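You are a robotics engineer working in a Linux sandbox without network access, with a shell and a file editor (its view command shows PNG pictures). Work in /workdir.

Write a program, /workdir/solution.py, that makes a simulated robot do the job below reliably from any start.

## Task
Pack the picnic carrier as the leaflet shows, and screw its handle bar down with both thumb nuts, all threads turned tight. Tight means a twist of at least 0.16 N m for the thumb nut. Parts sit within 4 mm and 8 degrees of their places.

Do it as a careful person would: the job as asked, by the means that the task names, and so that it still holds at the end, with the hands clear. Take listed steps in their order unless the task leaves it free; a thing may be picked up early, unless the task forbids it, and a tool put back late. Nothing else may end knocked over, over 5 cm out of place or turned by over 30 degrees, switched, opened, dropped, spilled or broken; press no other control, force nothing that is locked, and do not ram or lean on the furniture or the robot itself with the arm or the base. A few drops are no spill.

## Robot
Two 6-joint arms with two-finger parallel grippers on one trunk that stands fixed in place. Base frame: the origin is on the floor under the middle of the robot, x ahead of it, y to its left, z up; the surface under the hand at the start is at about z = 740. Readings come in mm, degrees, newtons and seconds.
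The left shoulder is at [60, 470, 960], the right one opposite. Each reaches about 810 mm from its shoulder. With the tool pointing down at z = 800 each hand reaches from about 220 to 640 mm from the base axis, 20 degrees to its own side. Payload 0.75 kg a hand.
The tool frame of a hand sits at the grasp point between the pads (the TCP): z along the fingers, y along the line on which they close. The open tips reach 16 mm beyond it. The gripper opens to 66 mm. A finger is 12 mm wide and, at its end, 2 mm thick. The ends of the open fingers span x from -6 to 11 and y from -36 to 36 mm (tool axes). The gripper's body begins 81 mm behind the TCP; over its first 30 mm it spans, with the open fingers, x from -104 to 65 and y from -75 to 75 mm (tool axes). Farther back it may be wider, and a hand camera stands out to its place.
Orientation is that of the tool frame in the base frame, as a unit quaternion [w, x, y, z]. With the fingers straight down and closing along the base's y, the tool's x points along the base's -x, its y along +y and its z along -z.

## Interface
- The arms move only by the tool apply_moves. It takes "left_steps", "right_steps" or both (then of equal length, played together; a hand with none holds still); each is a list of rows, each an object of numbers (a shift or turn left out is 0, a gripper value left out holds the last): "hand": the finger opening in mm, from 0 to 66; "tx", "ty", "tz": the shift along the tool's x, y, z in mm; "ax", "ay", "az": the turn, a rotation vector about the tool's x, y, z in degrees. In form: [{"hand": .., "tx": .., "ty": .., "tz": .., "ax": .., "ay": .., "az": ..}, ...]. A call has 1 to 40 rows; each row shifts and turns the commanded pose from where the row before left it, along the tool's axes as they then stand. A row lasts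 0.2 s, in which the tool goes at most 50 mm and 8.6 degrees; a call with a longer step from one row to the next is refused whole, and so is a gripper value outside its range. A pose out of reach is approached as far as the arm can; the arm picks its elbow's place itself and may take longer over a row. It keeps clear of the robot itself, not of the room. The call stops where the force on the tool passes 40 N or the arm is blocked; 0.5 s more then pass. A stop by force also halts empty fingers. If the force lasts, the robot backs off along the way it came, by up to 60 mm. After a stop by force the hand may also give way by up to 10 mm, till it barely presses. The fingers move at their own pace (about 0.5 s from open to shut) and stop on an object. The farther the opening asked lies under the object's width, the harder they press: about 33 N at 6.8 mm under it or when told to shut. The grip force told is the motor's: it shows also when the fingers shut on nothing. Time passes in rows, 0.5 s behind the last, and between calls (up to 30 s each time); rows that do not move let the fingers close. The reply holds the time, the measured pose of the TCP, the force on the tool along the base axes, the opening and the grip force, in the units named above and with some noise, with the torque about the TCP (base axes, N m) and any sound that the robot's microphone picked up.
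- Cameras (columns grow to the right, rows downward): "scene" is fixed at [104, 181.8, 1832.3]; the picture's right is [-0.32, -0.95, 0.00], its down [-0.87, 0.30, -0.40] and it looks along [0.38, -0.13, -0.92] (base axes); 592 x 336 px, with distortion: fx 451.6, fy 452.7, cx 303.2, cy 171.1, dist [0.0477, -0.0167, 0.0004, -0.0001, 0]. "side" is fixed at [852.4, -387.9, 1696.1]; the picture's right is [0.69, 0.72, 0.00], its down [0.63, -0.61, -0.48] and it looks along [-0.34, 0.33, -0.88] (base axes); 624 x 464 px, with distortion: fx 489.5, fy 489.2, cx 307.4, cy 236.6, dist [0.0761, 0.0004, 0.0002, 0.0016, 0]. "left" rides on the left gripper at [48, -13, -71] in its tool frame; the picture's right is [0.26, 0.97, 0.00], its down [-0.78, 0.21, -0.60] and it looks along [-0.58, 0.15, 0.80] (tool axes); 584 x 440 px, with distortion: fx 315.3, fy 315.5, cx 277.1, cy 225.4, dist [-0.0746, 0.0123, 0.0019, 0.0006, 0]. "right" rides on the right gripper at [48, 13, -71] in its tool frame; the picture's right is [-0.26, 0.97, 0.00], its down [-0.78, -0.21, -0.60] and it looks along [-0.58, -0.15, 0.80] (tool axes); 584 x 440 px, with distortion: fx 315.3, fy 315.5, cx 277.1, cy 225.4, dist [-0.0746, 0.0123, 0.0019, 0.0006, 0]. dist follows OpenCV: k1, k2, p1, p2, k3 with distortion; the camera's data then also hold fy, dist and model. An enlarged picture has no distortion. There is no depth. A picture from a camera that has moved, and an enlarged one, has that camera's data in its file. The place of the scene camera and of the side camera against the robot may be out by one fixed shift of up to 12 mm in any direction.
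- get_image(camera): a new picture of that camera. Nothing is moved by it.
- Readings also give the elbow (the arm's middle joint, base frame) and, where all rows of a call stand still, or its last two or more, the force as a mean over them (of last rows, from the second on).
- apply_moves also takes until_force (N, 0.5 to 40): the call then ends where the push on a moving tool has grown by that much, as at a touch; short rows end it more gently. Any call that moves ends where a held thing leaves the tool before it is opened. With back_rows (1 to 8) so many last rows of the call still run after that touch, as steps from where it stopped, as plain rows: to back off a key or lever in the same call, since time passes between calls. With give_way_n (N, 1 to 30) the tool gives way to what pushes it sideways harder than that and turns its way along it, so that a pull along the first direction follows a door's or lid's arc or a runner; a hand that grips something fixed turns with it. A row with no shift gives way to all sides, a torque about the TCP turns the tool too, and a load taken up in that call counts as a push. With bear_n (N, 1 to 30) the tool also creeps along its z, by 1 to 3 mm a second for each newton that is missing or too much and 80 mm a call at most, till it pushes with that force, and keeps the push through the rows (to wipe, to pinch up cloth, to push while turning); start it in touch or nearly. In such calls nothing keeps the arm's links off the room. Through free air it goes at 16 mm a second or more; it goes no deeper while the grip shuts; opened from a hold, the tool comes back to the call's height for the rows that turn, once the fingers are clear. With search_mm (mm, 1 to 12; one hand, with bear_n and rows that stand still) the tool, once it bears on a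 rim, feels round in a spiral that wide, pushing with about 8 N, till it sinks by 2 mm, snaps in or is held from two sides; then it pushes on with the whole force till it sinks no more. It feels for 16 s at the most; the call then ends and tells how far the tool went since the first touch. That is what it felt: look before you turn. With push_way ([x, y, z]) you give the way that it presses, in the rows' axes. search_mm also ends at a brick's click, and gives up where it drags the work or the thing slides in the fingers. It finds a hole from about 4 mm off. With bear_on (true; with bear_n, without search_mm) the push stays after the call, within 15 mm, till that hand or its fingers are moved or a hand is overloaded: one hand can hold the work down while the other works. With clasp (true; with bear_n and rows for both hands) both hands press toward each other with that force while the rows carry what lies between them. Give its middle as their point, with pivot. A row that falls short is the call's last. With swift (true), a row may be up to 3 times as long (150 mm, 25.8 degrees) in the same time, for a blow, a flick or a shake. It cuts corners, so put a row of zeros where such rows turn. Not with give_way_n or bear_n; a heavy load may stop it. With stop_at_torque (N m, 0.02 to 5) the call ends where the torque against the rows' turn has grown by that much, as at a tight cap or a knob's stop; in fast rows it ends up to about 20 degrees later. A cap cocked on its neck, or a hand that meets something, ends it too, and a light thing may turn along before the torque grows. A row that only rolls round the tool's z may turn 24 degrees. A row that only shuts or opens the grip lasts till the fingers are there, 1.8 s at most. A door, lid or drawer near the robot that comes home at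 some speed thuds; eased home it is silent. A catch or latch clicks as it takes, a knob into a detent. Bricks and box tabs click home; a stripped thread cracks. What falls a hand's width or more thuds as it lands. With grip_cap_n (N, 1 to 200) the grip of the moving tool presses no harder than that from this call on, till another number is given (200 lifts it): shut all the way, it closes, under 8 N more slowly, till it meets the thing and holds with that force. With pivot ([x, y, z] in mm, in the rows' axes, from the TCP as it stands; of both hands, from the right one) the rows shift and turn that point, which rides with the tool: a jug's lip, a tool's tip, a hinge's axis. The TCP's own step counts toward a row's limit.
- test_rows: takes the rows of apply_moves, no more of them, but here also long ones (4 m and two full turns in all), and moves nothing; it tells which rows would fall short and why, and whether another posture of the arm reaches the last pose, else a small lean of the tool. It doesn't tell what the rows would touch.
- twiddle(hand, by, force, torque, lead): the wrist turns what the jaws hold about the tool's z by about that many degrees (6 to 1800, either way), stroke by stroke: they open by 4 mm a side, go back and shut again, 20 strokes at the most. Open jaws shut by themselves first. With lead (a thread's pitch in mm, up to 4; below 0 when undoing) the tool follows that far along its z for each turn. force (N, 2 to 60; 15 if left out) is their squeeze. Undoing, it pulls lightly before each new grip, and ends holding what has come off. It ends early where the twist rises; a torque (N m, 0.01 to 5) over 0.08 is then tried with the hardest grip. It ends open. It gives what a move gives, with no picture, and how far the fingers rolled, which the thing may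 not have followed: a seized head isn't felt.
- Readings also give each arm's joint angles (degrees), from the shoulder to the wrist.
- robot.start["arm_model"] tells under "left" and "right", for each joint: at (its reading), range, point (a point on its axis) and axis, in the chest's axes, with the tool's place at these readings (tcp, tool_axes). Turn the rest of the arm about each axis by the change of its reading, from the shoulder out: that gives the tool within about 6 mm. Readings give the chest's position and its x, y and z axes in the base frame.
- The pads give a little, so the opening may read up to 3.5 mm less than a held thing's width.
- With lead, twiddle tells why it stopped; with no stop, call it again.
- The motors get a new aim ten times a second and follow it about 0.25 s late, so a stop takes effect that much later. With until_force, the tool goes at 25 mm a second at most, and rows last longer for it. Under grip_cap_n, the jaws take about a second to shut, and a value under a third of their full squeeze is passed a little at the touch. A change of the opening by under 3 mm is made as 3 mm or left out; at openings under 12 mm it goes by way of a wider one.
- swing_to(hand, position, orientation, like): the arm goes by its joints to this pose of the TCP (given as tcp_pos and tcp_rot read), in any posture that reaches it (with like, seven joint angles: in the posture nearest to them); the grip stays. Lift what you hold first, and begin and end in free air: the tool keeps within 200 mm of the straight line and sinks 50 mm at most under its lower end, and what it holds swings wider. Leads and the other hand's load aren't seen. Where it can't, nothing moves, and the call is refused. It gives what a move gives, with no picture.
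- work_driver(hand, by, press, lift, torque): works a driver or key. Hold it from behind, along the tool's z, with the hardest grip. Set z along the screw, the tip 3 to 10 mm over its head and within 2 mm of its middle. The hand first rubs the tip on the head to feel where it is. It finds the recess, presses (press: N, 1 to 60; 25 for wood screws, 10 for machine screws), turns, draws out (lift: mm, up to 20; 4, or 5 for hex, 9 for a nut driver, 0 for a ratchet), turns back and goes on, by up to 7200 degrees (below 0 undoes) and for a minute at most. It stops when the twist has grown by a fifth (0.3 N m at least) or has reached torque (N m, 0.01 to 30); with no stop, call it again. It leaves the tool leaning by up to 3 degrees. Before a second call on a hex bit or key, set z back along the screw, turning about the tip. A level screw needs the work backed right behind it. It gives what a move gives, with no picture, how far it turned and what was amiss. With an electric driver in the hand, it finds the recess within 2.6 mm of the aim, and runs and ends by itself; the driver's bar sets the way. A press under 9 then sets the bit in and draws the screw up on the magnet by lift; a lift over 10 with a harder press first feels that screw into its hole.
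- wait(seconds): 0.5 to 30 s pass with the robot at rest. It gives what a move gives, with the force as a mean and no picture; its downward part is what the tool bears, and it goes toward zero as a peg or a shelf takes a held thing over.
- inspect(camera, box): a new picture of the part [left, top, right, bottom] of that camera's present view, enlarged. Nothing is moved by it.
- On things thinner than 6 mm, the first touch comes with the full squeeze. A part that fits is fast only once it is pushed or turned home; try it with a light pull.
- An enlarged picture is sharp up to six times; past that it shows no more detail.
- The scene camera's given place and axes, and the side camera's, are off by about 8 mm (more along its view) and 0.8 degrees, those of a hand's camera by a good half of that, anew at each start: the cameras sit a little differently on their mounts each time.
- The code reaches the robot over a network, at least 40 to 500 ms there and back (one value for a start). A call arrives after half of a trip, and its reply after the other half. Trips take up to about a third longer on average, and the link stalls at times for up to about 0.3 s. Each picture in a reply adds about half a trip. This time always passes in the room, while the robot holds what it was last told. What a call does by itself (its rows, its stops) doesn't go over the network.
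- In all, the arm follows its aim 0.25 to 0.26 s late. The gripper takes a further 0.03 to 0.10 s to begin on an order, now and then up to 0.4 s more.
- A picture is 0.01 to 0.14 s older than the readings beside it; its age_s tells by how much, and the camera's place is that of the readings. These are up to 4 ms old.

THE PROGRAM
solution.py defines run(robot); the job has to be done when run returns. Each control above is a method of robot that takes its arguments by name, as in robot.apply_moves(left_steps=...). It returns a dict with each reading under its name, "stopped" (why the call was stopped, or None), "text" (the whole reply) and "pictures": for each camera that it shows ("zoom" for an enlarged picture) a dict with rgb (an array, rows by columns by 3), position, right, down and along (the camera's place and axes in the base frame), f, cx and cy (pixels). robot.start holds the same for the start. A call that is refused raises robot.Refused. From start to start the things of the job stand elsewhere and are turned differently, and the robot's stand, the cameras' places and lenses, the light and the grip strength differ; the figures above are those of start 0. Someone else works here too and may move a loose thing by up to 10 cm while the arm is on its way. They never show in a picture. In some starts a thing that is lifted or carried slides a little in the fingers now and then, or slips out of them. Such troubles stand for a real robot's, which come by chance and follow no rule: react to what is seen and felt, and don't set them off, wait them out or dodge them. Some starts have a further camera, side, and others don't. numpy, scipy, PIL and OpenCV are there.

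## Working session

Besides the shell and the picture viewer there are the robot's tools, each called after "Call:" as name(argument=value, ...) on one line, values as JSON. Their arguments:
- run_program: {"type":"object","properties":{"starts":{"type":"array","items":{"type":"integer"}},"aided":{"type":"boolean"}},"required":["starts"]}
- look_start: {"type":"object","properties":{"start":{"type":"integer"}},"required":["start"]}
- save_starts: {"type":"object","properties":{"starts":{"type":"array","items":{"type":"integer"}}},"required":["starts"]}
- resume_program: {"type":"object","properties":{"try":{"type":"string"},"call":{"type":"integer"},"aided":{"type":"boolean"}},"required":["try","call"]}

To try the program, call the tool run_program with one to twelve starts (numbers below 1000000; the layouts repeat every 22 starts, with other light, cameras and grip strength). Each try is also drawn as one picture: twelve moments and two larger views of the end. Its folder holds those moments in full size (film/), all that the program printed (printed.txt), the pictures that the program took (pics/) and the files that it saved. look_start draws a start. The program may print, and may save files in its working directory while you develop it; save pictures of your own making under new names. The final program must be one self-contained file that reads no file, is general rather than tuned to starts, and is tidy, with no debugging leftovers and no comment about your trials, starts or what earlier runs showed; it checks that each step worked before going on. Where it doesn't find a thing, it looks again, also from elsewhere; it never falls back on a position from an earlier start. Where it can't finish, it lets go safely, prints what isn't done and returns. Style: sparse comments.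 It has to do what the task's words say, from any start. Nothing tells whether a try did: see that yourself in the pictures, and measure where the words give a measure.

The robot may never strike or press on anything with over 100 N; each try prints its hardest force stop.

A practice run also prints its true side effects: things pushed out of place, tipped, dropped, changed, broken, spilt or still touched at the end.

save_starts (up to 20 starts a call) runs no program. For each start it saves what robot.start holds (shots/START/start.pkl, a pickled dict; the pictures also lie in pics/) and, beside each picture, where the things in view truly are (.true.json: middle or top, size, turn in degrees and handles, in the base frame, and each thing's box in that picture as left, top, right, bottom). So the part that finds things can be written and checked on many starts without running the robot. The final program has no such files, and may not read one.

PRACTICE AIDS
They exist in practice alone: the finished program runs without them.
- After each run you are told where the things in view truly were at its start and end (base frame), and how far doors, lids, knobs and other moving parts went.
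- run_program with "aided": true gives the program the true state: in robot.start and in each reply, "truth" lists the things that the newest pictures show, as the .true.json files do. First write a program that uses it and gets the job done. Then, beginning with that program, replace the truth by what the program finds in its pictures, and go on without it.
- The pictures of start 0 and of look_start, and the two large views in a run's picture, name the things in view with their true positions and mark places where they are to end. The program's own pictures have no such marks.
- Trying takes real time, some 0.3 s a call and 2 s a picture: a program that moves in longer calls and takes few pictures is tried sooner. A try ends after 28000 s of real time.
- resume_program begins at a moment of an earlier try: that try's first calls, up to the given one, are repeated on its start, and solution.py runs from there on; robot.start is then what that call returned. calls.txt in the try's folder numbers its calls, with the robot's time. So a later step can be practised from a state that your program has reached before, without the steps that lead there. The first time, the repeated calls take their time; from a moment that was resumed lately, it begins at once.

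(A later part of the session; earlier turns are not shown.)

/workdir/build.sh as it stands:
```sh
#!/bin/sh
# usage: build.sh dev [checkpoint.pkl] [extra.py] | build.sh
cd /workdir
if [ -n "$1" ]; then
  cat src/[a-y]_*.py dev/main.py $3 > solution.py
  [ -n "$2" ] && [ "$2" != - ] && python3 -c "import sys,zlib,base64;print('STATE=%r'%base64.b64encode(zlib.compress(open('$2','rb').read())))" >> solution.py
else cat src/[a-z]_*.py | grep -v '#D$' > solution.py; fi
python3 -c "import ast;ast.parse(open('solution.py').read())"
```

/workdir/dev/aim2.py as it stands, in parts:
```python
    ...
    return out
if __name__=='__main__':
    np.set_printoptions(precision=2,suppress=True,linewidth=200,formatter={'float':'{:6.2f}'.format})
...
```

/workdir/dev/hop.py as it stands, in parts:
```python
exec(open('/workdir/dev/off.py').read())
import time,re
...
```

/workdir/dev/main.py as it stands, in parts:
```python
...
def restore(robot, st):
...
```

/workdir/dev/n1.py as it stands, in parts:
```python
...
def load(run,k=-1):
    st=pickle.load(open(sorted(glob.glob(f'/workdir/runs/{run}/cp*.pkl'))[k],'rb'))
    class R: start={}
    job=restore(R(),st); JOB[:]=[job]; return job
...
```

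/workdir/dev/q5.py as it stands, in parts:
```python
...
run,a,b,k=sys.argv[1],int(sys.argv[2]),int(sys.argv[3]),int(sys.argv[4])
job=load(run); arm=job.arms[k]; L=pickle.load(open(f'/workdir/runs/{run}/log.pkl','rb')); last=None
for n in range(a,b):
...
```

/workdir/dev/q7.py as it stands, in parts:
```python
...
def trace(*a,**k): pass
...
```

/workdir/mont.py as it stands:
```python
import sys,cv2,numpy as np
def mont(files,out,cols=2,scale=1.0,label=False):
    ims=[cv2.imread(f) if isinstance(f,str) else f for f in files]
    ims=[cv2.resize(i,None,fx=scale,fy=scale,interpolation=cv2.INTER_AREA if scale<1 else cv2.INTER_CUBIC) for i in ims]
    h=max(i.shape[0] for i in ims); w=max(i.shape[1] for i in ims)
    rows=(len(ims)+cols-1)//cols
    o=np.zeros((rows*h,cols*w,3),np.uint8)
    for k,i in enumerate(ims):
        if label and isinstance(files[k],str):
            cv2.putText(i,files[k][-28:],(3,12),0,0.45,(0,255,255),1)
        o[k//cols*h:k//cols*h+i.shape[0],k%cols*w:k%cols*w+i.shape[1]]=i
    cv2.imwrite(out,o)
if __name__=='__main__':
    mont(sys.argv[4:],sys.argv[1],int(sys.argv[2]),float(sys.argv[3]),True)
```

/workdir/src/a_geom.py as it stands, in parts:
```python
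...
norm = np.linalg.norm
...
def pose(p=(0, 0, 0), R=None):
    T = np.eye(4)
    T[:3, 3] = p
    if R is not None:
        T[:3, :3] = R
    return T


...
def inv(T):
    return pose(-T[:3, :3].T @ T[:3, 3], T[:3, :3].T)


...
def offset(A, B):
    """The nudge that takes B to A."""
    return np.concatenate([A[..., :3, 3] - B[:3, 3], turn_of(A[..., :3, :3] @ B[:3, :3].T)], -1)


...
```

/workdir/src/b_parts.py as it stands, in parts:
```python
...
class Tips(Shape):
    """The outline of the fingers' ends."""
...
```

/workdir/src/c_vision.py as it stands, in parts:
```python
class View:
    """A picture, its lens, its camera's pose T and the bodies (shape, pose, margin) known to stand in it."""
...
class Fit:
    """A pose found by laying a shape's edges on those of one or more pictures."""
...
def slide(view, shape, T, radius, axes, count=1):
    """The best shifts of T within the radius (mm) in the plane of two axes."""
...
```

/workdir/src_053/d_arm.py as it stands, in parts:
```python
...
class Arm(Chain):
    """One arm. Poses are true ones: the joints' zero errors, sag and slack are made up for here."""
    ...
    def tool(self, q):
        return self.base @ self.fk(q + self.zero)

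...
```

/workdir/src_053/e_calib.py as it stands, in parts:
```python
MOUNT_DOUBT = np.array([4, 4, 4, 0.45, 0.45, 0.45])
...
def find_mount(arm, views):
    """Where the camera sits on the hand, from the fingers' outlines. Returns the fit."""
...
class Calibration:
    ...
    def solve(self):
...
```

View /workdir/runs/054_start20/film.png

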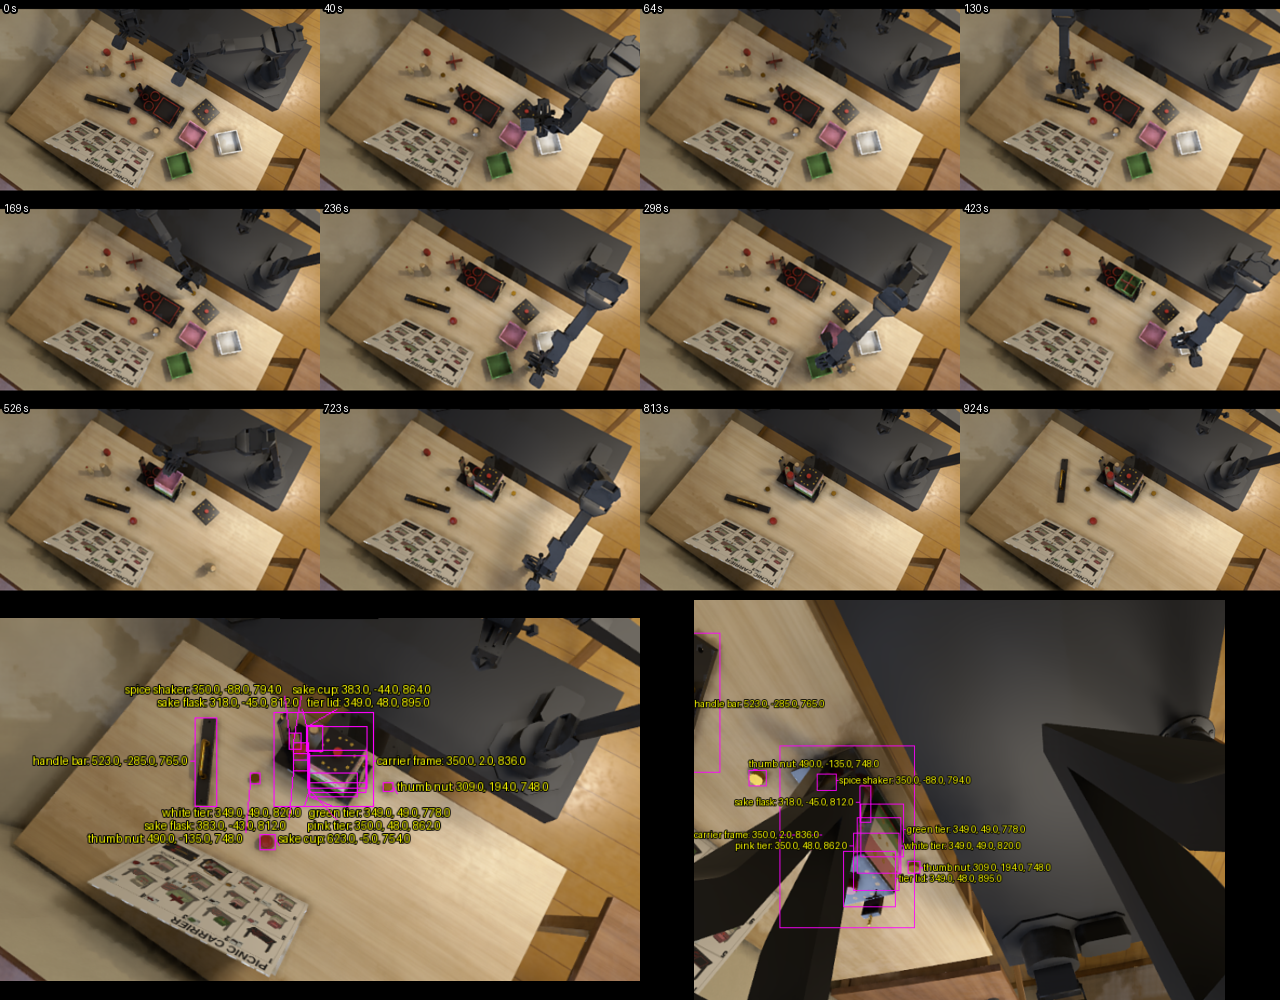

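View /workdir/runs/054_start125/film.png

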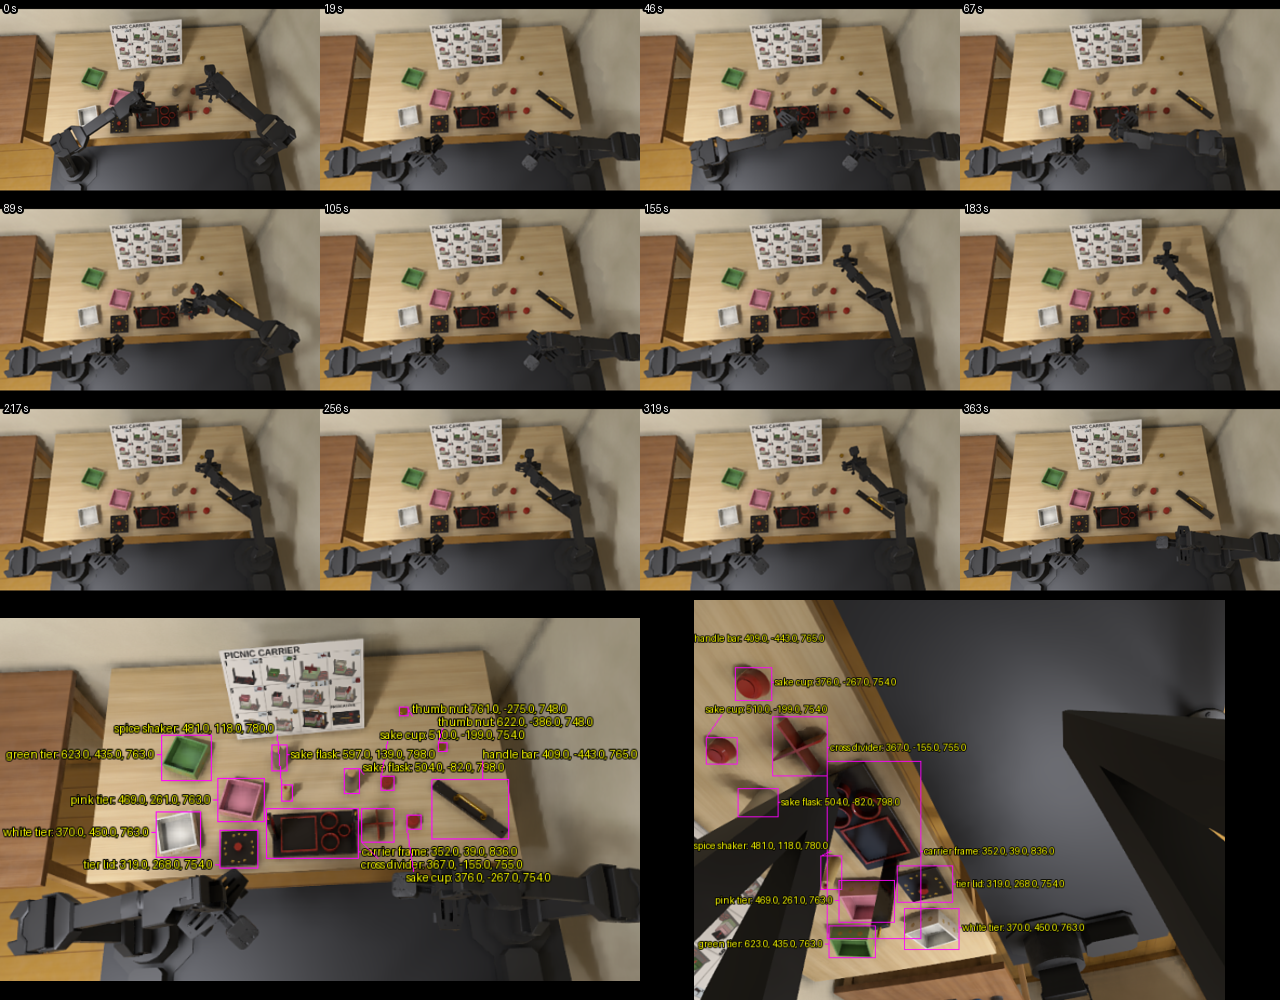

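```bash
cd /workdir && cp solution.py final_054.py && cp -r src src_054 && ./build.sh dev
```

```text
(no output)
```

Call:
run_program(starts=[20,125], aided=true)

```text
start 20: the program ran to its end; ended at 918 s after 532 calls; force stops 0; side effects: none; picture: runs/055_start20/film.png
truly, at the start (base frame, mm): carrier frame middle [477.0, 70.0, 836.0], turned -90.0 degrees; green tier middle [683.0, 326.0, 763.0], turned -131.0 degrees; white tier middle [447.0, 483.0, 763.0], turned 43.0 degrees; pink tier middle [515.0, 307.0, 763.0], turned 89.0 degrees; cross divider middle [332.0, -197.0, 755.0], turned 135.0 degrees; tier lid middle [363.0, 305.0, 754.0], turned -15.0 degrees; sake flask middle [608.0, 138.0, 798.0], turned 143.0 degrees; sake cup middle [623.0, -5.0, 754.0], turned -8.0 degrees; sake flask middle [472.0, -292.0, 798.0], turned -5.0 degrees; sake cup middle [370.0, -368.0, 754.0], turned 127.0 degrees; spice shaker middle [519.0, -369.0, 780.0], turned -176.0 degrees; handle bar middle [619.0, -181.0, 765.0], turned 105.0 degrees; thumb nut middle [482.0, -114.0, 748.0], turned -173.0 degrees; thumb nut middle [435.0, -205.0, 748.0], turned -31.0 degrees
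truly, at the end (base frame, mm): carrier frame middle [350.0, 1.0, 836.0], turned -89.0 degrees; green tier middle [349.0, 49.0, 778.0], turned -89.0 degrees; white tier middle [350.0, 48.0, 820.0], turned 1.0 degrees; pink tier middle [350.0, 48.0, 862.0], turned 1.0 degrees; cross divider middle [349.0, 48.0, 778.0], turned 91.0 degrees; tier lid middle [350.0, 48.0, 895.0], turned -89.0 degrees; sake flask middle [318.0, -47.0, 812.0], turned 83.0 degrees; sake cup middle [623.0, -5.0, 754.0], turned -8.0 degrees; sake flask middle [383.0, -46.0, 812.0], turned 175.0 degrees; sake cup middle [384.0, -46.0, 864.0], turned -67.0 degrees; spice shaker middle [351.0, -90.0, 794.0], turned 93.0 degrees; handle bar middle [523.0, -285.0, 765.0], turned -149.0 degrees; thumb nut middle [608.0, 492.0, 748.0], turned -45.0 degrees; thumb nut middle [435.0, -205.0, 748.0], turned -31.0 degrees
Starting the step over: the nut is no longer under the hand.
Starting the step over: the nut stands elsewhere.
Starting the step over: no grip takes the cup where it seems to be.
Trouble('no grip takes the cup where it is')
RSS 339 calls 533 time 918.3
END ['cup', 'bar', 'nut', 'nut']

start 125: the program ran to its end; ended at 370 s after 189 calls; force stops 0; side effects: none; picture: runs/055_start125/film.png
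truly, at the start (base frame, mm): carrier frame middle [352.0, 39.0, 836.0], turned -90.0 degrees; green tier middle [623.0, 435.0, 763.0], turned 158.0 degrees; white tier middle [370.0, 450.0, 763.0], turned -79.0 degrees; pink tier middle [469.0, 261.0, 763.0], turned -106.0 degrees; cross divider middle [367.0, -155.0, 755.0], turned -90.0 degrees; tier lid middle [319.0, 268.0, 754.0], turned -90.0 degrees; sake flask middle [504.0, -82.0, 798.0], turned 88.0 degrees; sake cup middle [510.0, -199.0, 754.0], turned 10.0 degrees; sake flask middle [597.0, 139.0, 798.0], turned 125.0 degrees; sake cup middle [376.0, -267.0, 754.0], turned -105.0 degrees; spice shaker middle [481.0, 118.0, 780.0], turned 58.0 degrees; handle bar middle [409.0, -443.0, 765.0], turned 47.0 degrees; thumb nut middle [742.0, -277.0, 748.0], turned 45.0 degrees; thumb nut middle [622.0, -386.0, 748.0], turned -4.0 degrees
truly, at the end (base frame, mm): carrier frame middle [352.0, 39.0, 836.0], turned -90.0 degrees; green tier middle [623.0, 435.0, 763.0], turned 158.0 degrees; white tier middle [370.0, 450.0, 763.0], turned -79.0 degrees; pink tier middle [469.0, 261.0, 763.0], turned -106.0 degrees; cross divider middle [367.0, -155.0, 755.0], turned -90.0 degrees; tier lid middle [319.0, 268.0, 754.0], turned -90.0 degrees; sake flask middle [504.0, -82.0, 798.0], turned 88.0 degrees; sake cup middle [510.0, -199.0, 754.0], turned 10.0 degrees; sake flask middle [597.0, 139.0, 798.0], turned 125.0 degrees; sake cup middle [376.0, -267.0, 754.0], turned -105.0 degrees; spice shaker middle [481.0, 118.0, 780.0], turned 58.0 degrees; handle bar middle [409.0, -443.0, 765.0], turned 47.0 degrees; thumb nut middle [764.0, -282.0, 748.0], turned 65.0 degrees; thumb nut middle [622.0, -386.0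, 748.0], turned -4.0 degrees
Starting the step over: the nut stands elsewhere.
Starting the step over: the nut is not in the fingers.
Starting the step over: the nut is not in the fingers.
Starting the step over: the nut is not in the fingers.
Starting the step over: the nut is not in the fingers.
Starting the step over: the nut is not in the fingers.
Starting the step over: the nut is not in the fingers.
Starting the step over: the nut is not in the fingers.
Starting the step over: the nut is not in the fingers.
Starting the step over: the nut is not in the fingers.
Starting the step over: the nut is not in the fingers.
Starting the step over: the nut is not in the fingers.
Trouble('the nut is not in the fingers')
RSS 351 calls 190 time 370.0
END ['green tier', 'divider', 'white tier', 'pink tier', 'lid', 'shaker', 'flask', 'flask', 'cup', 'cup', 'bar', 'nut', 'nut']
```

```bash
cd /workdir && grep -v "^[0-9]* calib \|search " runs/055_start125/trace.txt | cut -c1-170 | head -70; ls runs/055_start125/*.jpg | tail -8
```

```text
14 searched
29 calibrated left 5 [ 0.01 -0.43 -0.33 -0.01  1.9   4.33] [10.16 -6.14 -3.31] res [0.23 0.52 0.45 0.06 0.11 0.06]
45 calibrated right 5 [ 0.13  1.11 -0.46 -0.88  0.71 -1.71] [-6.69 -2.35  7.01] res [1.35 1.32 1.5  0.56 0.41 0.19]
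56 register 0.76 865 [ 13.54 -10.8   -0.8   -0.55   0.01   0.13]
56 searched
===== 56 surveyed real 69
56 station [348.7  36. ] -89.49 -> [340.  40.] -90.00
56 clear nut 20.75 [ 742.9 -277. ] -> [485.    59.17]
59 spot nut 0.28 0.31 [-17.41  -4.34   0.     0.     0.    -0.  ] 0.99
59 AGAIN the nut stands elsewhere
60 clear nut 20.69 [ 725.49 -281.34] -> [485.    59.17]
63 spot nut 0.21 0.34 [-3.03  4.07  0.01 -0.   -0.   -0.  ] 0.97
67   near nut 0.34 0.18 151 [ 0.66 -0.54  0.23  0.02  0.03 -0.  ]
70 took nut right tilt 42.00 gap 0.00 [-0.68 -0.14  0.13  0.05  0.13 -0.21] q [ 20.  72.  45. -31.  24.  46.]
70 AGAIN the nut is not in the fingers
71 clear nut 20.73 [ 722.46 -277.27] -> [485.    59.17]
74 spot nut 0.26 0.36 [ 1.94  0.45  0.02 -0.   -0.    0.  ] 1.00
78   near nut 0.36 0.19 151 [ 0.65  0.09  0.06 -0.    0.04  0.  ]
82 took nut right tilt 42.00 gap 0.00 [ 0.45  0.23  0.15 -0.1   0.01 -0.28] q [ 20.  73.  44. -29.  25.  45.]
82 AGAIN the nut is not in the fingers
83 clear nut 20.67 [ 724.4  -276.82] -> [485.    59.17]
86 spot nut 0.23 0.38 [ 2.18 -2.32  0.03  0.   -0.    0.  ] 0.99
89   near nut 0.38 0.19 148 [ 0.87 -0.67  0.24  0.02  0.03 -0.  ]
93 took nut right tilt 42.00 gap 0.00 [ 1.65 -0.31  0.6   0.05  0.1   0.4 ] q [ 19.  73.  43. -30.  26.  44.]
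93 AGAIN the nut is not in the fingers
94 clear nut 20.64 [ 726.58 -279.13] -> [485.    59.17]
97 spot nut 0.22 0.37 [ 1.71 -0.78  0.    0.   -0.   -0.  ] 1.00
101   near nut 0.37 0.18 155 [ 1.15 -0.18  0.25 -0.    0.04  0.  ]
107 took nut right tilt 42.00 gap 0.00 [ 0.37  0.8  -0.15 -0.03  0.1  -0.43] q [ 19.  73.  43. -29.  26.  44.]
107 AGAIN the nut is not in the fingers
108 clear nut 20.62 [ 728.29 -279.91] -> [485.    59.17]
111 spot nut 0.24 0.42 [ 5.94  0.07 -0.02 -0.   -0.   -0.  ] 1.00
114   near nut 0.42 0.20 148 [ 0.28 -0.2   0.01 -0.01 -0.01  0.  ]
118 took nut right tilt 42.00 gap 0.00 [-0.03 -0.45  1.39  0.34 -0.03  0.16] q [ 19.  75.  40. -27.  27.  42.]
118 AGAIN the nut is not in the fingers
119 clear nut 20.62 [ 734.23 -279.84] -> [485.    59.17]
122 spot nut 0.23 0.39 [ 3.52  0.01 -0.02 -0.   -0.   -0.  ] 1.02
125   near nut 0.39 0.19 149 [-0.03 -0.17 -0.07 -0.01 -0.01  0.  ]
131 took nut right tilt 42.00 gap 0.00 [-1.72  0.72 -0.63 -0.07 -0.44  0.06] q [ 19.  75.  38. -26.  27.  41.]
131 AGAIN the nut is not in the fingers
132 clear nut 20.71 [ 737.75 -279.83] -> [485.    59.17]
135 spot nut 0.26 0.41 [ 3.46 -0.25 -0.02 -0.   -0.   -0.  ] 0.99
140   near nut 0.41 0.21 155 [-0.02 -0.14 -0.05 -0.01 -0.   -0.  ]
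143 took nut right tilt 42.00 gap 0.00 [ 0.55 -0.02  1.02 -0.03 -0.45  0.16] q [ 19.  77.  35. -25.  29.  39.]
143 AGAIN the nut is not in the fingers
144 clear nut 20.74 [ 741.2  -280.08] -> [485.    59.17]
147 spot nut 0.24 0.37 [ 0.1  -3.01  0.    0.   -0.   -0.  ] 1.00
151   near nut 0.37 0.20 153 [ 0.69  0.22  0.08 -0.01  0.02  0.  ]
155 took nut right tilt 42.00 gap 0.00 [-0.54 -0.12  0.63  0.05 -0.06 -0.16] q [15. 75. 39.  0. 23.  3.]
155 AGAIN the nut is not in the fingers
156 clear nut 20.74 [ 741.3  -283.09] -> [485.    59.17]
159 spot nut 0.29 0.36 [ 0.53 -2.33  0.02  0.   -0.   -0.  ] 0.99
162   near nut 0.36 0.21 151 [1.19 0.21 0.22 0.   0.02 0.  ]
165 took nut right tilt 42.00 gap 0.00 [ 0.92  0.08  0.52 -0.14 -0.21 -0.35] q [15. 75. 40.  1. 22.  2.]
165 AGAIN the nut is not in the fingers
166 clear nut 20.74 [ 741.83 -285.42] -> [485.    59.17]
169 spot nut 0.26 0.37 [ 0.27 -0.15  0.01  0.   -0.   -0.  ] 1.00
172   near nut 0.37 0.19 151 [ 0.92  0.55  0.26 -0.01  0.01  0.  ]
175 took nut right tilt 42.00 gap 0.00 [ 1.05 -0.21  0.51  0.09  0.08 -0.04] q [15. 75. 40.  1. 22.  1.]
175 AGAIN the nut is not in the fingers
176 clear nut 20.74 [ 742.1  -285.58] -> [485.    59.17]
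179 spot nut 0.24 0.38 [-0.26 -0.02  0.01  0.   -0.    0.  ] 1.02
182   near nut 0.38 0.17 149 [ 0.82  0.13  0.29  0.    0.02 -0.  ]
187 took nut right tilt 42.00 gap 0.00 [ 0.29 -0.35 -0.15  0.1  -0.07 -0.06] q [15. 75. 40.  2. 22.  1.]
187 AGAIN the nut is not in the fingers
Traceback (most recent call last):
  File "solution.py", line 2362, in run
    JOB.append(job); (resume if RESUMED else Job.work)(job); print('FINISHED', f'real {time.time() - T0:.0f}')
                     ~~~~~~~~~~~~~~~~~~~~~~~~~~~~~~~~~^^^^^
  File "solution.py", line 2284, in work
runs/055_start125/o0147_9spot.jpg
runs/055_start125/o0151_0near.jpg
runs/055_start125/o0159_1spot.jpg
runs/055_start125/o0162_2near.jpg
runs/055_start125/o0169_3spot.jpg
runs/055_start125/o0172_4near.jpg
runs/055_start125/o0179_5spot.jpg
runs/055_start125/o0182_6near.jpg
```

```bash
cd /workdir && grep -n "station\|clear\|carry\|fetch\|=====\|search cup\|calibrated\|AGAIN" runs/055_start20/trace.txt | cut -c1-190; tail -32 runs/055_start20/trace.txt | cut -c1-170
```

```text
14:29 calibrated left 5 [-0.   -0.25  0.33  0.45 -0.48 -2.1 ] [ 6.9  -3.87 -9.92] res [0.24 0.24 0.22 0.04 0.11 0.03]
25:45 calibrated right 5 [-0.94 -0.21  0.07  1.97  1.63 -1.07] [ 0.53 -2.18 -1.09] res [0.25 0.47 0.48 0.12 0.08 0.09]
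36:56 search cup 0.53 [ 364.17 -371.54  740.  ] 0.00
37:56 search cup 0.44 [620.86  -6.58 740.  ] 0.00
42:===== 56 surveyed real 65
43:56 station [475.2   68.81] -90.37 -> [346.61   0.  ] -90.00
44:56 clear nut 6.74 [ 478.89 -115.35] -> [ 486.61 -138.08]
47:62 AGAIN the nut is no longer under the hand
48:63 clear nut 6.75 [ 479.32 -115.18] -> [ 486.61 -138.08]
50:66 AGAIN the nut stands elsewhere
51:67 clear nut 8.97 [ 398.9  -107.11] -> [606.61 491.92]
58:87 carry left 13 24 0.30
77:144 calibrated left 3 [-0.45 -0.26  0.34  0.46 -0.47 -2.08] [ 6.92 -3.89 -9.98] res [0.22 0.3  0.38 0.04 0.1  0.03]
84:154 calibrated right 3 [-0.89 -0.19  0.02  1.97  1.67 -1.02] [ 0.6  -2.11 -1.14] res [0.31 0.44 0.37 0.11 0.09 0.07]
85:===== 154 green tier real 160
86:154 fetch green tier 1.41 0 [347.21  48.  ]
109:===== 198 divider real 194
110:198 fetch divider 1.71 0 [347.39  48.04]
126:===== 228 white tier real 217
127:228 fetch white tier 0.05 0 [346.96  46.46]
150:===== 273 pink tier real 253
151:273 fetch pink tier 0.00 0 [347.17  48.19]
174:===== 318 lid real 288
175:318 fetch lid 0.00 0 [347.24  47.75]
198:===== 360 shaker real 324
199:360 fetch shaker 6.13 0 [347.89 -90.04]
215:===== 390 flask real 348
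216:390 fetch flask 0.00 0 [380.72 -46.14]
232:===== 415 flask real 370
233:415 fetch flask 1.17 0 [314.44 -46.53]
249:===== 442 cup real 392
250:442 fetch cup 0.00 0 [380.63 -45.71]
266:===== 472 cup real 417
267:472 fetch cup inf None None
268:472 AGAIN no grip takes the cup where it seems to be
270:484 search cup 0.45 [620.22  -6.64 740.  ] 0.00
282:===== 509 cup real 464
283:509 fetch cup inf None None
290:530 fetch cup inf None None
307:    arm, seat, grip = self.fetch(name, seats)
309:  File "solution.py", line 2003, in fetch
509 fetch cup inf None None
513 spot bar 0.49 0.72 [-0.29  0.17 -0.04  0.    0.    0.12] 0.99
517   near bar 0.72 0.79 333 [-0.1  -0.21  0.23 -0.05 -0.11 -0.05]
520 took bar right tilt 18.03 gap 10.00 [ 0.45 -0.1  -0.37 -0.09  0.1  -0.  ] q [26. 68. 41.  7. 53. 96.]
523   held 0.74 243 [ 0.49 -0.06 -0.27 -0.51 -0.07  0.05] gap 10.00
525   down [ 1.36  1.   -0.88 -0.08 -0.24  0.3 ]
530 spot bar 0.45 0.75 [ 2.83  1.12 -0.03 -0.01 -0.02  0.35] 1.00
530 fetch cup inf None None
Traceback (most recent call last):
  File "solution.py", line 2362, in run
    JOB.append(job); (resume if RESUMED else Job.work)(job); print('FINISHED', f'real {time.time() - T0:.0f}')
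                     ~~~~~~~~~~~~~~~~~~~~~~~~~~~~~~~~~^^^^^
  File "solution.py", line 2285, in work
    self.finish()
    ~~~~~~~~~~~^^
  File "solution.py", line 2289, in finish
    self.persist(self.proceed)
    ~~~~~~~~~~~~^^^^^^^^^^^^^^
  File "solution.py", line 1843, in persist
    return action(*arguments)
  File "solution.py", line 2280, in proceed
    return self.pack(name, free)
           ~~~~~~~~~^^^^^^^^^^^^
  File "solution.py", line 2032, in pack
    arm, seat, grip = self.fetch(name, seats)
                      ~~~~~~~~~~^^^^^^^^^^^^^
  File "solution.py", line 2003, in fetch
    self.advance(part, transfer)
    ~~~~~~~~~~~~^^^^^^^^^^^^^^^^
  File "solution.py", line 1771, in advance
    raise Trouble(f'no grip takes the {part.name} where it is')
<run_path>.Trouble: no grip takes the cup where it is
```

```bash
cd /workdir && cat dev/off.py; grep "calib" runs/055_start125/trace.txt | cut -c1-170; ls runs/055_start20/cp* | tail -4; python3 mont.py /tmp/m.png 2 1 runs/055_start125/o0063_*spot.jpg runs/055_start125/o0067_*near.jpg
```

```text
import sys,glob,pickle,os,json
os.environ['OMP_NUM_THREADS']='1'
sys.path[:0]=['/workdir']
exec(compile(''.join(open(f).read() for f in sorted(glob.glob('/workdir/src/[a-y]_*.py')))+open('/workdir/dev/main.py').read(),'/workdir/solution.py','exec'))
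from mont import mont
NAME={'carrier frame':'frame','cross divider':'divider','tier lid':'lid','sake flask':'flask','sake cup':'cup','spice shaker':'shaker','handle bar':'bar','thumb nut':'nut'}
def truth_pose(t): return level([*t['centre'][:2],TABLE],t['yaw'])
def shape_of(k):
    if isinstance(k,list): return Group([(shape_of(s),T) for s,T in k])
    if isinstance(k,float): return finger_shape(round(k,1))
    return SHAPES[k] if k in SHAPES else Shape(HAND) if k=='hand' else Shape([FOREARM])
def shots_of(run):
    out=pickle.load(open(glob.glob(f'/workdir/runs/{run}*/shots.pkl')[0],'rb'))
    for s in out:
        v=View.__new__(View); v.__dict__.update(s['view']); v.bodies=[(shape_of(k),T,m) for k,T,m in s['bodies']]
        s['get']=lambda v=v:(lambda w:(setattr(w,'rgb',cv2.imdecode(w.jpg,1).astype(np.float32)),w)[1])(copy.copy(v))
    return out
def plots(cells,cols,xl,yl,size=(300,230),out='/tmp/m.png'):
    ims=[]
    for title,series in cells:
        im=np.full((size[1],size[0],3),255,np.uint8)
        f=lambda x,y:(int((x-xl[0])/(xl[1]-xl[0])*size[0]),int((yl[1]-y)/(yl[1]-yl[0])*size[1]))
        for g in np.arange(-4,4.1,.5): cv2.line(im,f(xl[0],g),f(xl[1],g),(0,0,0) if g==0 else (215,215,215)); cv2.line(im,f(g,yl[0]),f(g,yl[1]),(0,0,0) if g==0 else (215,215,215))
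        for xs,ys,col in series:
            for x,y in zip(xs,ys): cv2.circle(im,f(x,y),1,col,-1)
        cv2.putText(im,title,(3,14),0,.45,(0,0,0)); cv2.rectangle(im,(0,0),(size[0]-1,size[1]-1),(0,0,0)); ims.append(im)
    cv2.imwrite(out,np.vstack([np.hstack(ims[i:i+cols]) for i in range(0,len(ims),cols)]))
29 calib left 0.78 [-6.94 10.15 -4.34  1.34  0.11  4.2 ]
29 calib left 0.78 [ 2.82  6.34  3.82 -1.46  0.78  0.2 ]
29 calib left 0.84 [ 0.37  0.05 -0.7  -0.09 -0.29 -0.15]
29 calib left 0.79 [-0.27  1.08 -0.71  0.13 -0.13 -0.04]
29 calib left 0.69 [-1.52 -2.14 -0.32 -0.17  0.3  -0.06]
29 calib left 0.78 [-0.11  0.25  0.13 -0.01  0.03  0.08]
29 calib left 0.78 [ 2.81  6.36  3.87 -1.44  0.8   0.2 ]
29 calib left 0.84 [ 0.36  0.08 -0.72 -0.08 -0.28 -0.15]
29 calib left 0.79 [-0.27  1.09 -0.71  0.13 -0.14 -0.04]
29 calib left 0.69 [-1.52 -2.13 -0.34 -0.17  0.29 -0.06]
29 calibrated left 5 [ 0.01 -0.43 -0.33 -0.01  1.9   4.33] [10.16 -6.14 -3.31] res [0.23 0.52 0.45 0.06 0.11 0.06]
45 calib right 0.85 [-7.78  8.54 10.8   1.7   1.26 -0.9 ]
45 calib right 0.72 [  8.86 -14.5   -4.04  -0.61   0.65  -1.53]
45 calib right 0.46 [ 7.61 -5.38 -2.74  2.24 -1.17  1.26]
45 calib right 0.69 [ 2.87 -3.31  2.33  0.09  0.59  0.  ]
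45 calib right 0.79 [-2.62 -0.01  1.26 -0.67  0.08  0.03]
45 calib right 0.85 [-1.4   0.99  1.04 -1.47  0.07 -0.55]
45 calib right 0.72 [  8.73 -14.48  -4.13  -0.62   0.67  -1.52]
45 calib right 0.79 [ 4.96 -7.41  2.62 -0.82 -0.19 -0.47]
45 calib right 0.68 [ 5.93 -2.87  1.67 -0.21  0.36 -0.58]
45 calib right 0.79 [-2.8  -2.89  0.39 -0.58  0.36 -0.05]
45 calibrated right 5 [ 0.13  1.11 -0.46 -0.88  0.71 -1.71] [-6.69 -2.35  7.01] res [1.35 1.32 1.5  0.56 0.41 0.19]
runs/055_start20/cp0415.pkl
runs/055_start20/cp0442.pkl
runs/055_start20/cp0472.pkl
runs/055_start20/cp0509.pkl
```

View /tmp/m.png

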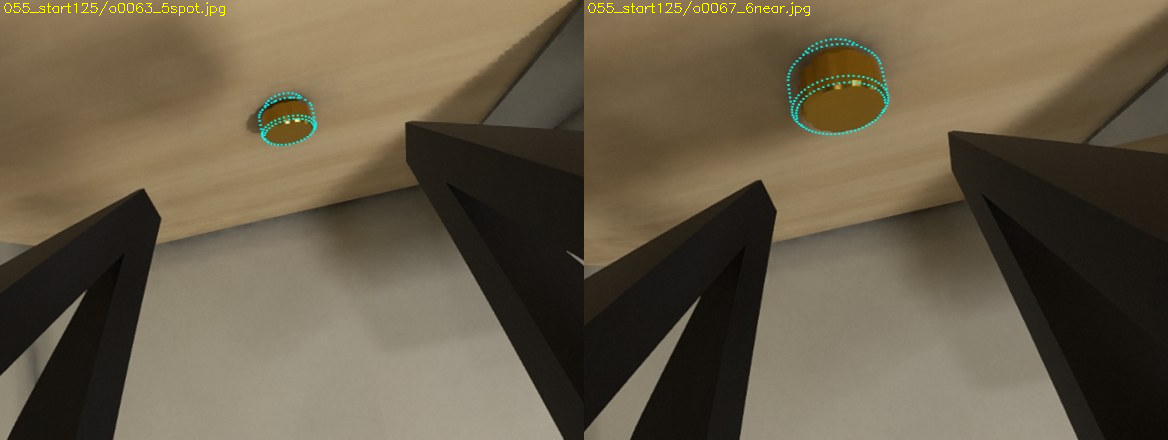

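```bash
cd /workdir && cat > /tmp/c1.py <<'E'
exec(open('/workdir/dev/off.py').read())
class Fake:
    Refused=KeyError
def load(run,cp=None):
    L=pickle.load(open(glob.glob(f'/workdir/runs/{run}/log.pkl')[0],'rb'))
    f=sorted(glob.glob(f'/workdir/runs/{run}/cp*.pkl')); f=f[0] if cp is None else [x for x in f if f'{cp:04d}' in x][0]
    st=pickle.load(open(f,'rb')); r=Fake(); r.start=dict(L[0][2]); return restore(r,st),L
def res(c,arm): return np.array([offset(arm.tool(q)@arm.eye@M,c.places[k]) for b,q,M,w,k in c.sights if b is arm])
if __name__=='__main__':
  job,L=load('055_start125'); c=job.calibration
  for arm in job.arms:
    print(arm.side, c.x[job.arms.index(arm)]); print(res(c,arm)); print('mount',offset(c.mounts[arm][0],np.eye(4)), np.diag(np.linalg.inv(c.mounts[arm][1]))**.5)
  arm=job.arms[1]
  for b,q,M,w,k in c.sights: print(b.side,q)
  for _ in range(10): c.solve()
  print(c.x[1]); print(res(c,arm))
  c.mounts[arm]=(np.eye(4),np.diag(1/MOUNT_DOUBT**2)); c.x[1]=0
  for _ in range(10): c.solve()
  print(c.x[1]); print(res(c,arm)); print(offset(arm.eye,arm.told_eye))
E
python3 /tmp/c1.py; grep -h calibrated runs/05[0-3]*/trace.txt | grep " 5 \[" | sed 's/.*res//' | tr -d '[]' | awk '{print $1+$2+$3, $4+$5+$6}' | sort -n | tail -8
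```

```text
left [ 0.16 -0.42 -0.33 -0.02  1.88  4.08  0.05 -2.6  -0.17  0.1   0.34  0.   -0.06  0.02  0.06 -0.13 -0.04 -0.09]
[[-0.11  0.3   0.18  0.02  0.02  0.07]
 [ 0.3  -0.01  0.15 -0.16 -0.06 -0.03]
 [ 0.07  0.19 -0.13 -0.16 -0.16 -0.07]
 [ 0.04 -0.16 -0.33 -0.16 -0.22 -0.14]
 [-0.33 -0.95 -0.78 -0.04  0.17 -0.02]]
mount [-9.78  5.98  3.46  0.39  0.22 -0.23] [0.24 0.22 0.37 0.26 0.3  0.22]
right [ 0.13  1.11 -0.46 -0.88  0.71 -1.71 -0.05  2.6  -2.17  0.08 -0.26  0.    1.04 -0.21 -3.39  0.3   0.37  0.02]
[[-1.37  1.07  1.5  -0.96  0.18 -0.39]
 [ 0.07 -2.07  1.39 -0.24  0.62  0.04]
 [-0.83 -1.05  1.64 -0.65  0.35 -0.14]
 [ 2.33 -0.97  1.63  0.27  0.53 -0.12]
 [-1.08 -1.12  1.3  -0.33  0.13 -0.05]]
mount [ 6.16  2.07 -3.36  0.01  0.05  0.2 ] [0.3  0.22 0.76 0.35 0.34 0.18]
left [-36.46  53.78  33.36 -30.33 102.95 -36.8 ]
left [-41.48   5.49 103.49 -33.08  51.31 -33.41]
left [-78.26  48.85  43.05  33.01  98.06  57.9 ]
left [-78.65  22.27  74.48  33.93  68.99 135.8 ]
left [-20.71   2.75 101.34 -29.8   57.94 140.58]
right [  79.81   32.47   60.33  -33.27   73.88 -136.97]
right [  29.43    6.65   97.08   26.67   54.41 -131.08]
right [ 76.25  15.87  92.27 -35.81  56.8  -56.23]
right [ 35.52  52.15  35.56  33.27 100.43   9.96]
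right [47.47 11.28 96.86 30.41 48.62 40.34]
[ 0.12  1.11 -0.46 -0.88  0.71 -1.71 -0.05  2.6  -2.19  0.08 -0.26  0.    1.05 -0.21 -3.4   0.3   0.38  0.02]
[[-1.34  1.04  1.49 -0.96  0.18 -0.39]
 [ 0.07 -2.08  1.38 -0.24  0.63  0.05]
 [-0.82 -1.05  1.62 -0.65  0.35 -0.14]
 [ 2.37 -0.96  1.63  0.27  0.53 -0.12]
 [-1.03 -1.11  1.3  -0.32  0.13 -0.05]]
[  0.38   0.45  -0.21  -0.91   0.5   -1.5   -0.06   0.67  -0.41  -0.08  -0.29   0.     9.7    1.12 -14.22   0.18   0.26   0.03]
[[-0.15  0.05  0.09 -0.15  0.04 -0.08]
 [ 0.09 -0.21 -0.06 -0.04  0.06 -0.09]
 [-0.14 -0.14  0.37  0.02  0.06  0.04]
 [ 0.15  0.02  0.03  0.1   0.19 -0.06]
 [-0.2  -0.06  0.26 -0.19  0.02  0.02]]
[-9.44 -1.32 14.36 -0.18 -0.26 -0.03]
1.79 0.25
1.96 0.3
2.22 0.59
2.36 0.34
2.78 0.43
2.79 0.46
2.8 0.41
3.1 0.34
```

```bash
cd /workdir && ls runs/055_start125/pics | head -40 | tr '\n' ' '; ls runs | wc -l; du -sh runs; df -h /workdir | tail -1; cat runs/055_start125/pics/$(ls runs/055_start125/pics | grep left.json | sed -n 2p); sed -n 15,46p runs/055_start125/calls.txt | tr '\n' ';'; for r in runs/*; do n=$(ls $r/pics 2>/dev/null | wc -l); [ $n -gt 20 ] && echo -n "$(basename $r) "; done
```

```text
000_left.json 000_left.png 000_right.json 000_right.png 000_scene.json 000_scene.png 000_side.json 000_side.png 006_scene.json 006_scene.png 007_zoom.json 007_zoom.png 008_zoom.json 008_zoom.png 009_zoom.json 009_zoom.png 010_zoom.json 010_zoom.png 011_zoom.json 011_zoom.png 012_zoom.json 012_zoom.png 013_zoom.json 013_zoom.png 014_zoom.json 014_zoom.png 016_zoom.json 016_zoom.png 020_left.json 020_left.png 024_left.json 024_left.png 028_left.json 028_left.png 032_left.json 032_left.png 036_left.json 036_left.png 041_right.json 041_right.png 165
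14G	runs
/dev/vda        252G   16G   66G  20% /
{"position": [401.2, 102.7, 1069.9], "right": [-0.2373, 0.9504, -0.201], "down": [0.9576, 0.2636, 0.1159], "along": [0.1632, -0.165, -0.9727], "f": 315.3, "cx": 277.1, "cy": 225.4, "fy": 315.5, "dist": [-0.0746, 0.0123, 0.0019, 0.0006, 0], "model": "radial", "age_s": 0.034}15 29.0 s apply_moves;16 30.0 s swing_to;17 30.5 s get_image;18 33.6 s apply_moves;19 34.8 s swing_to;20 35.4 s get_image;21 41.0 s apply_moves;22 42.1 s swing_to;23 42.6 s get_image;24 46.5 s apply_moves;25 47.6 s swing_to;26 48.1 s get_image;27 52.4 s apply_moves;28 53.5 s swing_to;29 53.9 s get_image;30 61.5 s apply_moves;31 65.3 s apply_moves;32 66.4 s swing_to;33 66.9 s get_image;34 71.2 s apply_moves;35 72.4 s swing_to;36 72.9 s get_image;37 76.0 s apply_moves;38 77.1 s swing_to;39 77.5 s get_image;40 82.8 s apply_moves;41 83.8 s swing_to;42 84.2 s get_image;43 87.2 s apply_moves;44 88.4 s swing_to;45 88.8 s get_image;46 98.9 s apply_moves;021_start15 026_start0 026_start10 026_start12 026_start13 026_start15 026_start22 026_start30 026_start32 026_start34 026_start8 027_start0 028_start1 028_start2 028_start3 028_start4 030_start1 030_start2 030_start4 030_start5 030_start6 030_start7 031_start10 031_start11 031_start12 031_start13 031_start14 031_start15 031_start8 031_start9 032_start11 032_start12 032_start13 032_start16 032_start17 032_start18 032_start19 032_start9 033_start13 033_start3 034_start13 034_start3 035_start18 035_start5 036_start5 037_start12 037_start13 037_start18 037_start19 037_start22 037_start23 037_start24 037_start25 038_start26 038_start27 038_start28 038_start29 038_start30 038_start31 038_start32 038_start33 039_start26 039_start27 039_start28 039_start29 039_start30 039_start31 039_start32 039_start33 040_start26 040_start27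 040_start29 040_start33 040_start34 040_start35 040_start36 040_start37 041_start38 041_start39 041_start40 041_start41 041_start44 041_start45 041_start46 041_start47 041_start48 041_start49 041_start50 041_start51 042_start46 042_start52 042_start53 042_start54 042_start55 042_start56 042_start57 042_start58 042_start59 042_start60 042_start61 042_start62 043_start57 043_start62 043_start63 043_start66 043_start67 043_start69 043_start70 043_start71 043_start72 043_start73 043_start76 043_start81 044_start57 045_start57 046_start72 047_start72 048_start57 051_start57 052_start88 052_start89 052_start90 052_start91 052_start92 052_start93 052_start94 052_start95 052_start96 052_start97 052_start98 052_start99 053_start100 053_start101 053_start102 053_start103 053_start104 053_start105 053_start106 053_start107 053_start110 053_start111 053_start118 053_start119 054_start120 054_start121 054_start122 054_start123 054_start124 054_start125 054_start126 054_start127 054_start128 054_start129 054_start20 054_start21 055_start125 055_start20 
```

```bash
cd /workdir && cat > dev/mnt.py <<'E'
exec(open('/workdir/dev/off.py').read())
from PIL import Image
import re
class Fake: Refused=KeyError
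def pic(f):
    d=json.load(open(f)); d['rgb']=np.array(Image.open(f[:-4]+'png').convert('RGB')); return d
def data():
    latest={}
    for r in sorted(glob.glob('/workdir/runs/0[3-9]*')):
        if os.path.exists(r+'/log.pkl') and os.path.exists(r+'/trace.txt') and 'calibrated right' in open(r+'/trace.txt').read()[:6000] and 'surveyed' in open(r+'/trace.txt').read(): latest[int(r.split('start')[1])]=r
    for n,r in sorted(latest.items()):
        L=pickle.load(open(r+'/log.pkl','rb')); rb=Fake(); rb.start={**L[0][2],'pictures':{s:pic(f'{r}/pics/000_{s}.json') for s in ('left','right')}}
        for side in ('left','right'):
            arm=Arm(rb,side); views=[]
            for f,g in zip(sorted(glob.glob(f'{r}/pics/*_{side}.json'))[1:6],(66,30,50,66,30)):
                v=View(pic(f)); views.append(v)
            gaps=[]; g=66
            for name,k,rep in L:
                g=rep.get(side+'_finger_gap',g)
                if name=='get_image' and k['camera']==side: gaps.append(g)
            for v,g in zip(views,gaps): v.gap=g
            yield n,r,arm,views
def wide(arm,views):
    sights=[]
    for view in views:
        alone=copy.copy(view); alone.T,alone.bodies=arm.told_eye,[]; sights.append((alone,Tips(view.gap)))
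    right,down,along=arm.told_eye[:3,:3].T
    fits=[]
    for depth in range(-28,29,4):
        st=[s for view,shape in sights[:3] for s in slide(view,shape,pose(along*depth),18,np.array([right,down]))]
        for _,s in st: fits.append(Fit(sights,s,MOUNT_DOUBT*[2,2,2,1,1,1],np.eye(4),(16,12,8,5,3,2,2)))
    return max(fits,key=lambda f:f.score)
if __name__=='__main__':
    out=[]
    for i,(n,r,arm,views) in enumerate(data()):
        if i%2!=int(sys.argv[1]): continue
        t=time.time(); a=find_mount(arm,views); t1=time.time()-t; b=wide(arm,views); R=arm.told_eye[:3,:3]
        oa,ob=offset(a.T,np.eye(4)),offset(b.T,np.eye(4))
        print(n,arm.side,f'{a.score:.2f} {b.score:.2f} t {t1:.1f}',oa[:3]@R,ob[:3]@R,ob[3:],'DIFF' if norm(oa[:3]-ob[:3])>1.5 else '',flush=True)
E
(python3 dev/mnt.py 0 > /tmp/m0.txt 2>&1 &) ; python3 dev/mnt.py 1 > /tmp/m1.txt 2>&1; sleep 20; cat /tmp/m0.txt /tmp/m1.txt | wc -l; grep -h "DIFF\|Error" /tmp/m0.txt /tmp/m1.txt; python3 - <<'E'
import re,numpy as np
A=np.array([[float(x) for x in re.findall(r'-?\d+\.\d*',l)] for f in ('/tmp/m0.txt','/tmp/m1.txt') for l in open(f) if '[' in l])
np.set_printoptions(precision=2,suppress=True)
print(A.mean(0),A.std(0),A.min(0),A.max(0),sep='\n')
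E
```

```text
186
15 right 0.49 0.71 t 0.3 [-4.84 -3.48  0.13] [-5.72 -4.15  2.73] [ 0.21  0.04 -0.28] DIFF
125 right 0.29 0.78 t 0.3 [ 0.41 -3.21 -6.56] [ -0.82   1.45 -19.32] [ 0.18  0.42 -0.13] DIFF
[ 0.86  0.86  0.3   0.14 -0.16 -0.56  0.13 -0.14 -0.61  0.05  0.13 -0.02]
[0.06 0.04 0.02 2.96 2.91 5.35 2.97 2.91 5.53 0.2  0.18 0.26]
[  0.29   0.68   0.2   -6.64  -8.51 -13.43  -6.64  -8.5  -19.32  -0.5
  -0.31  -0.77]
[ 0.92  0.93  0.4  11.63  7.27 16.88 11.59  7.29 16.95  0.6   0.71  0.63]
```

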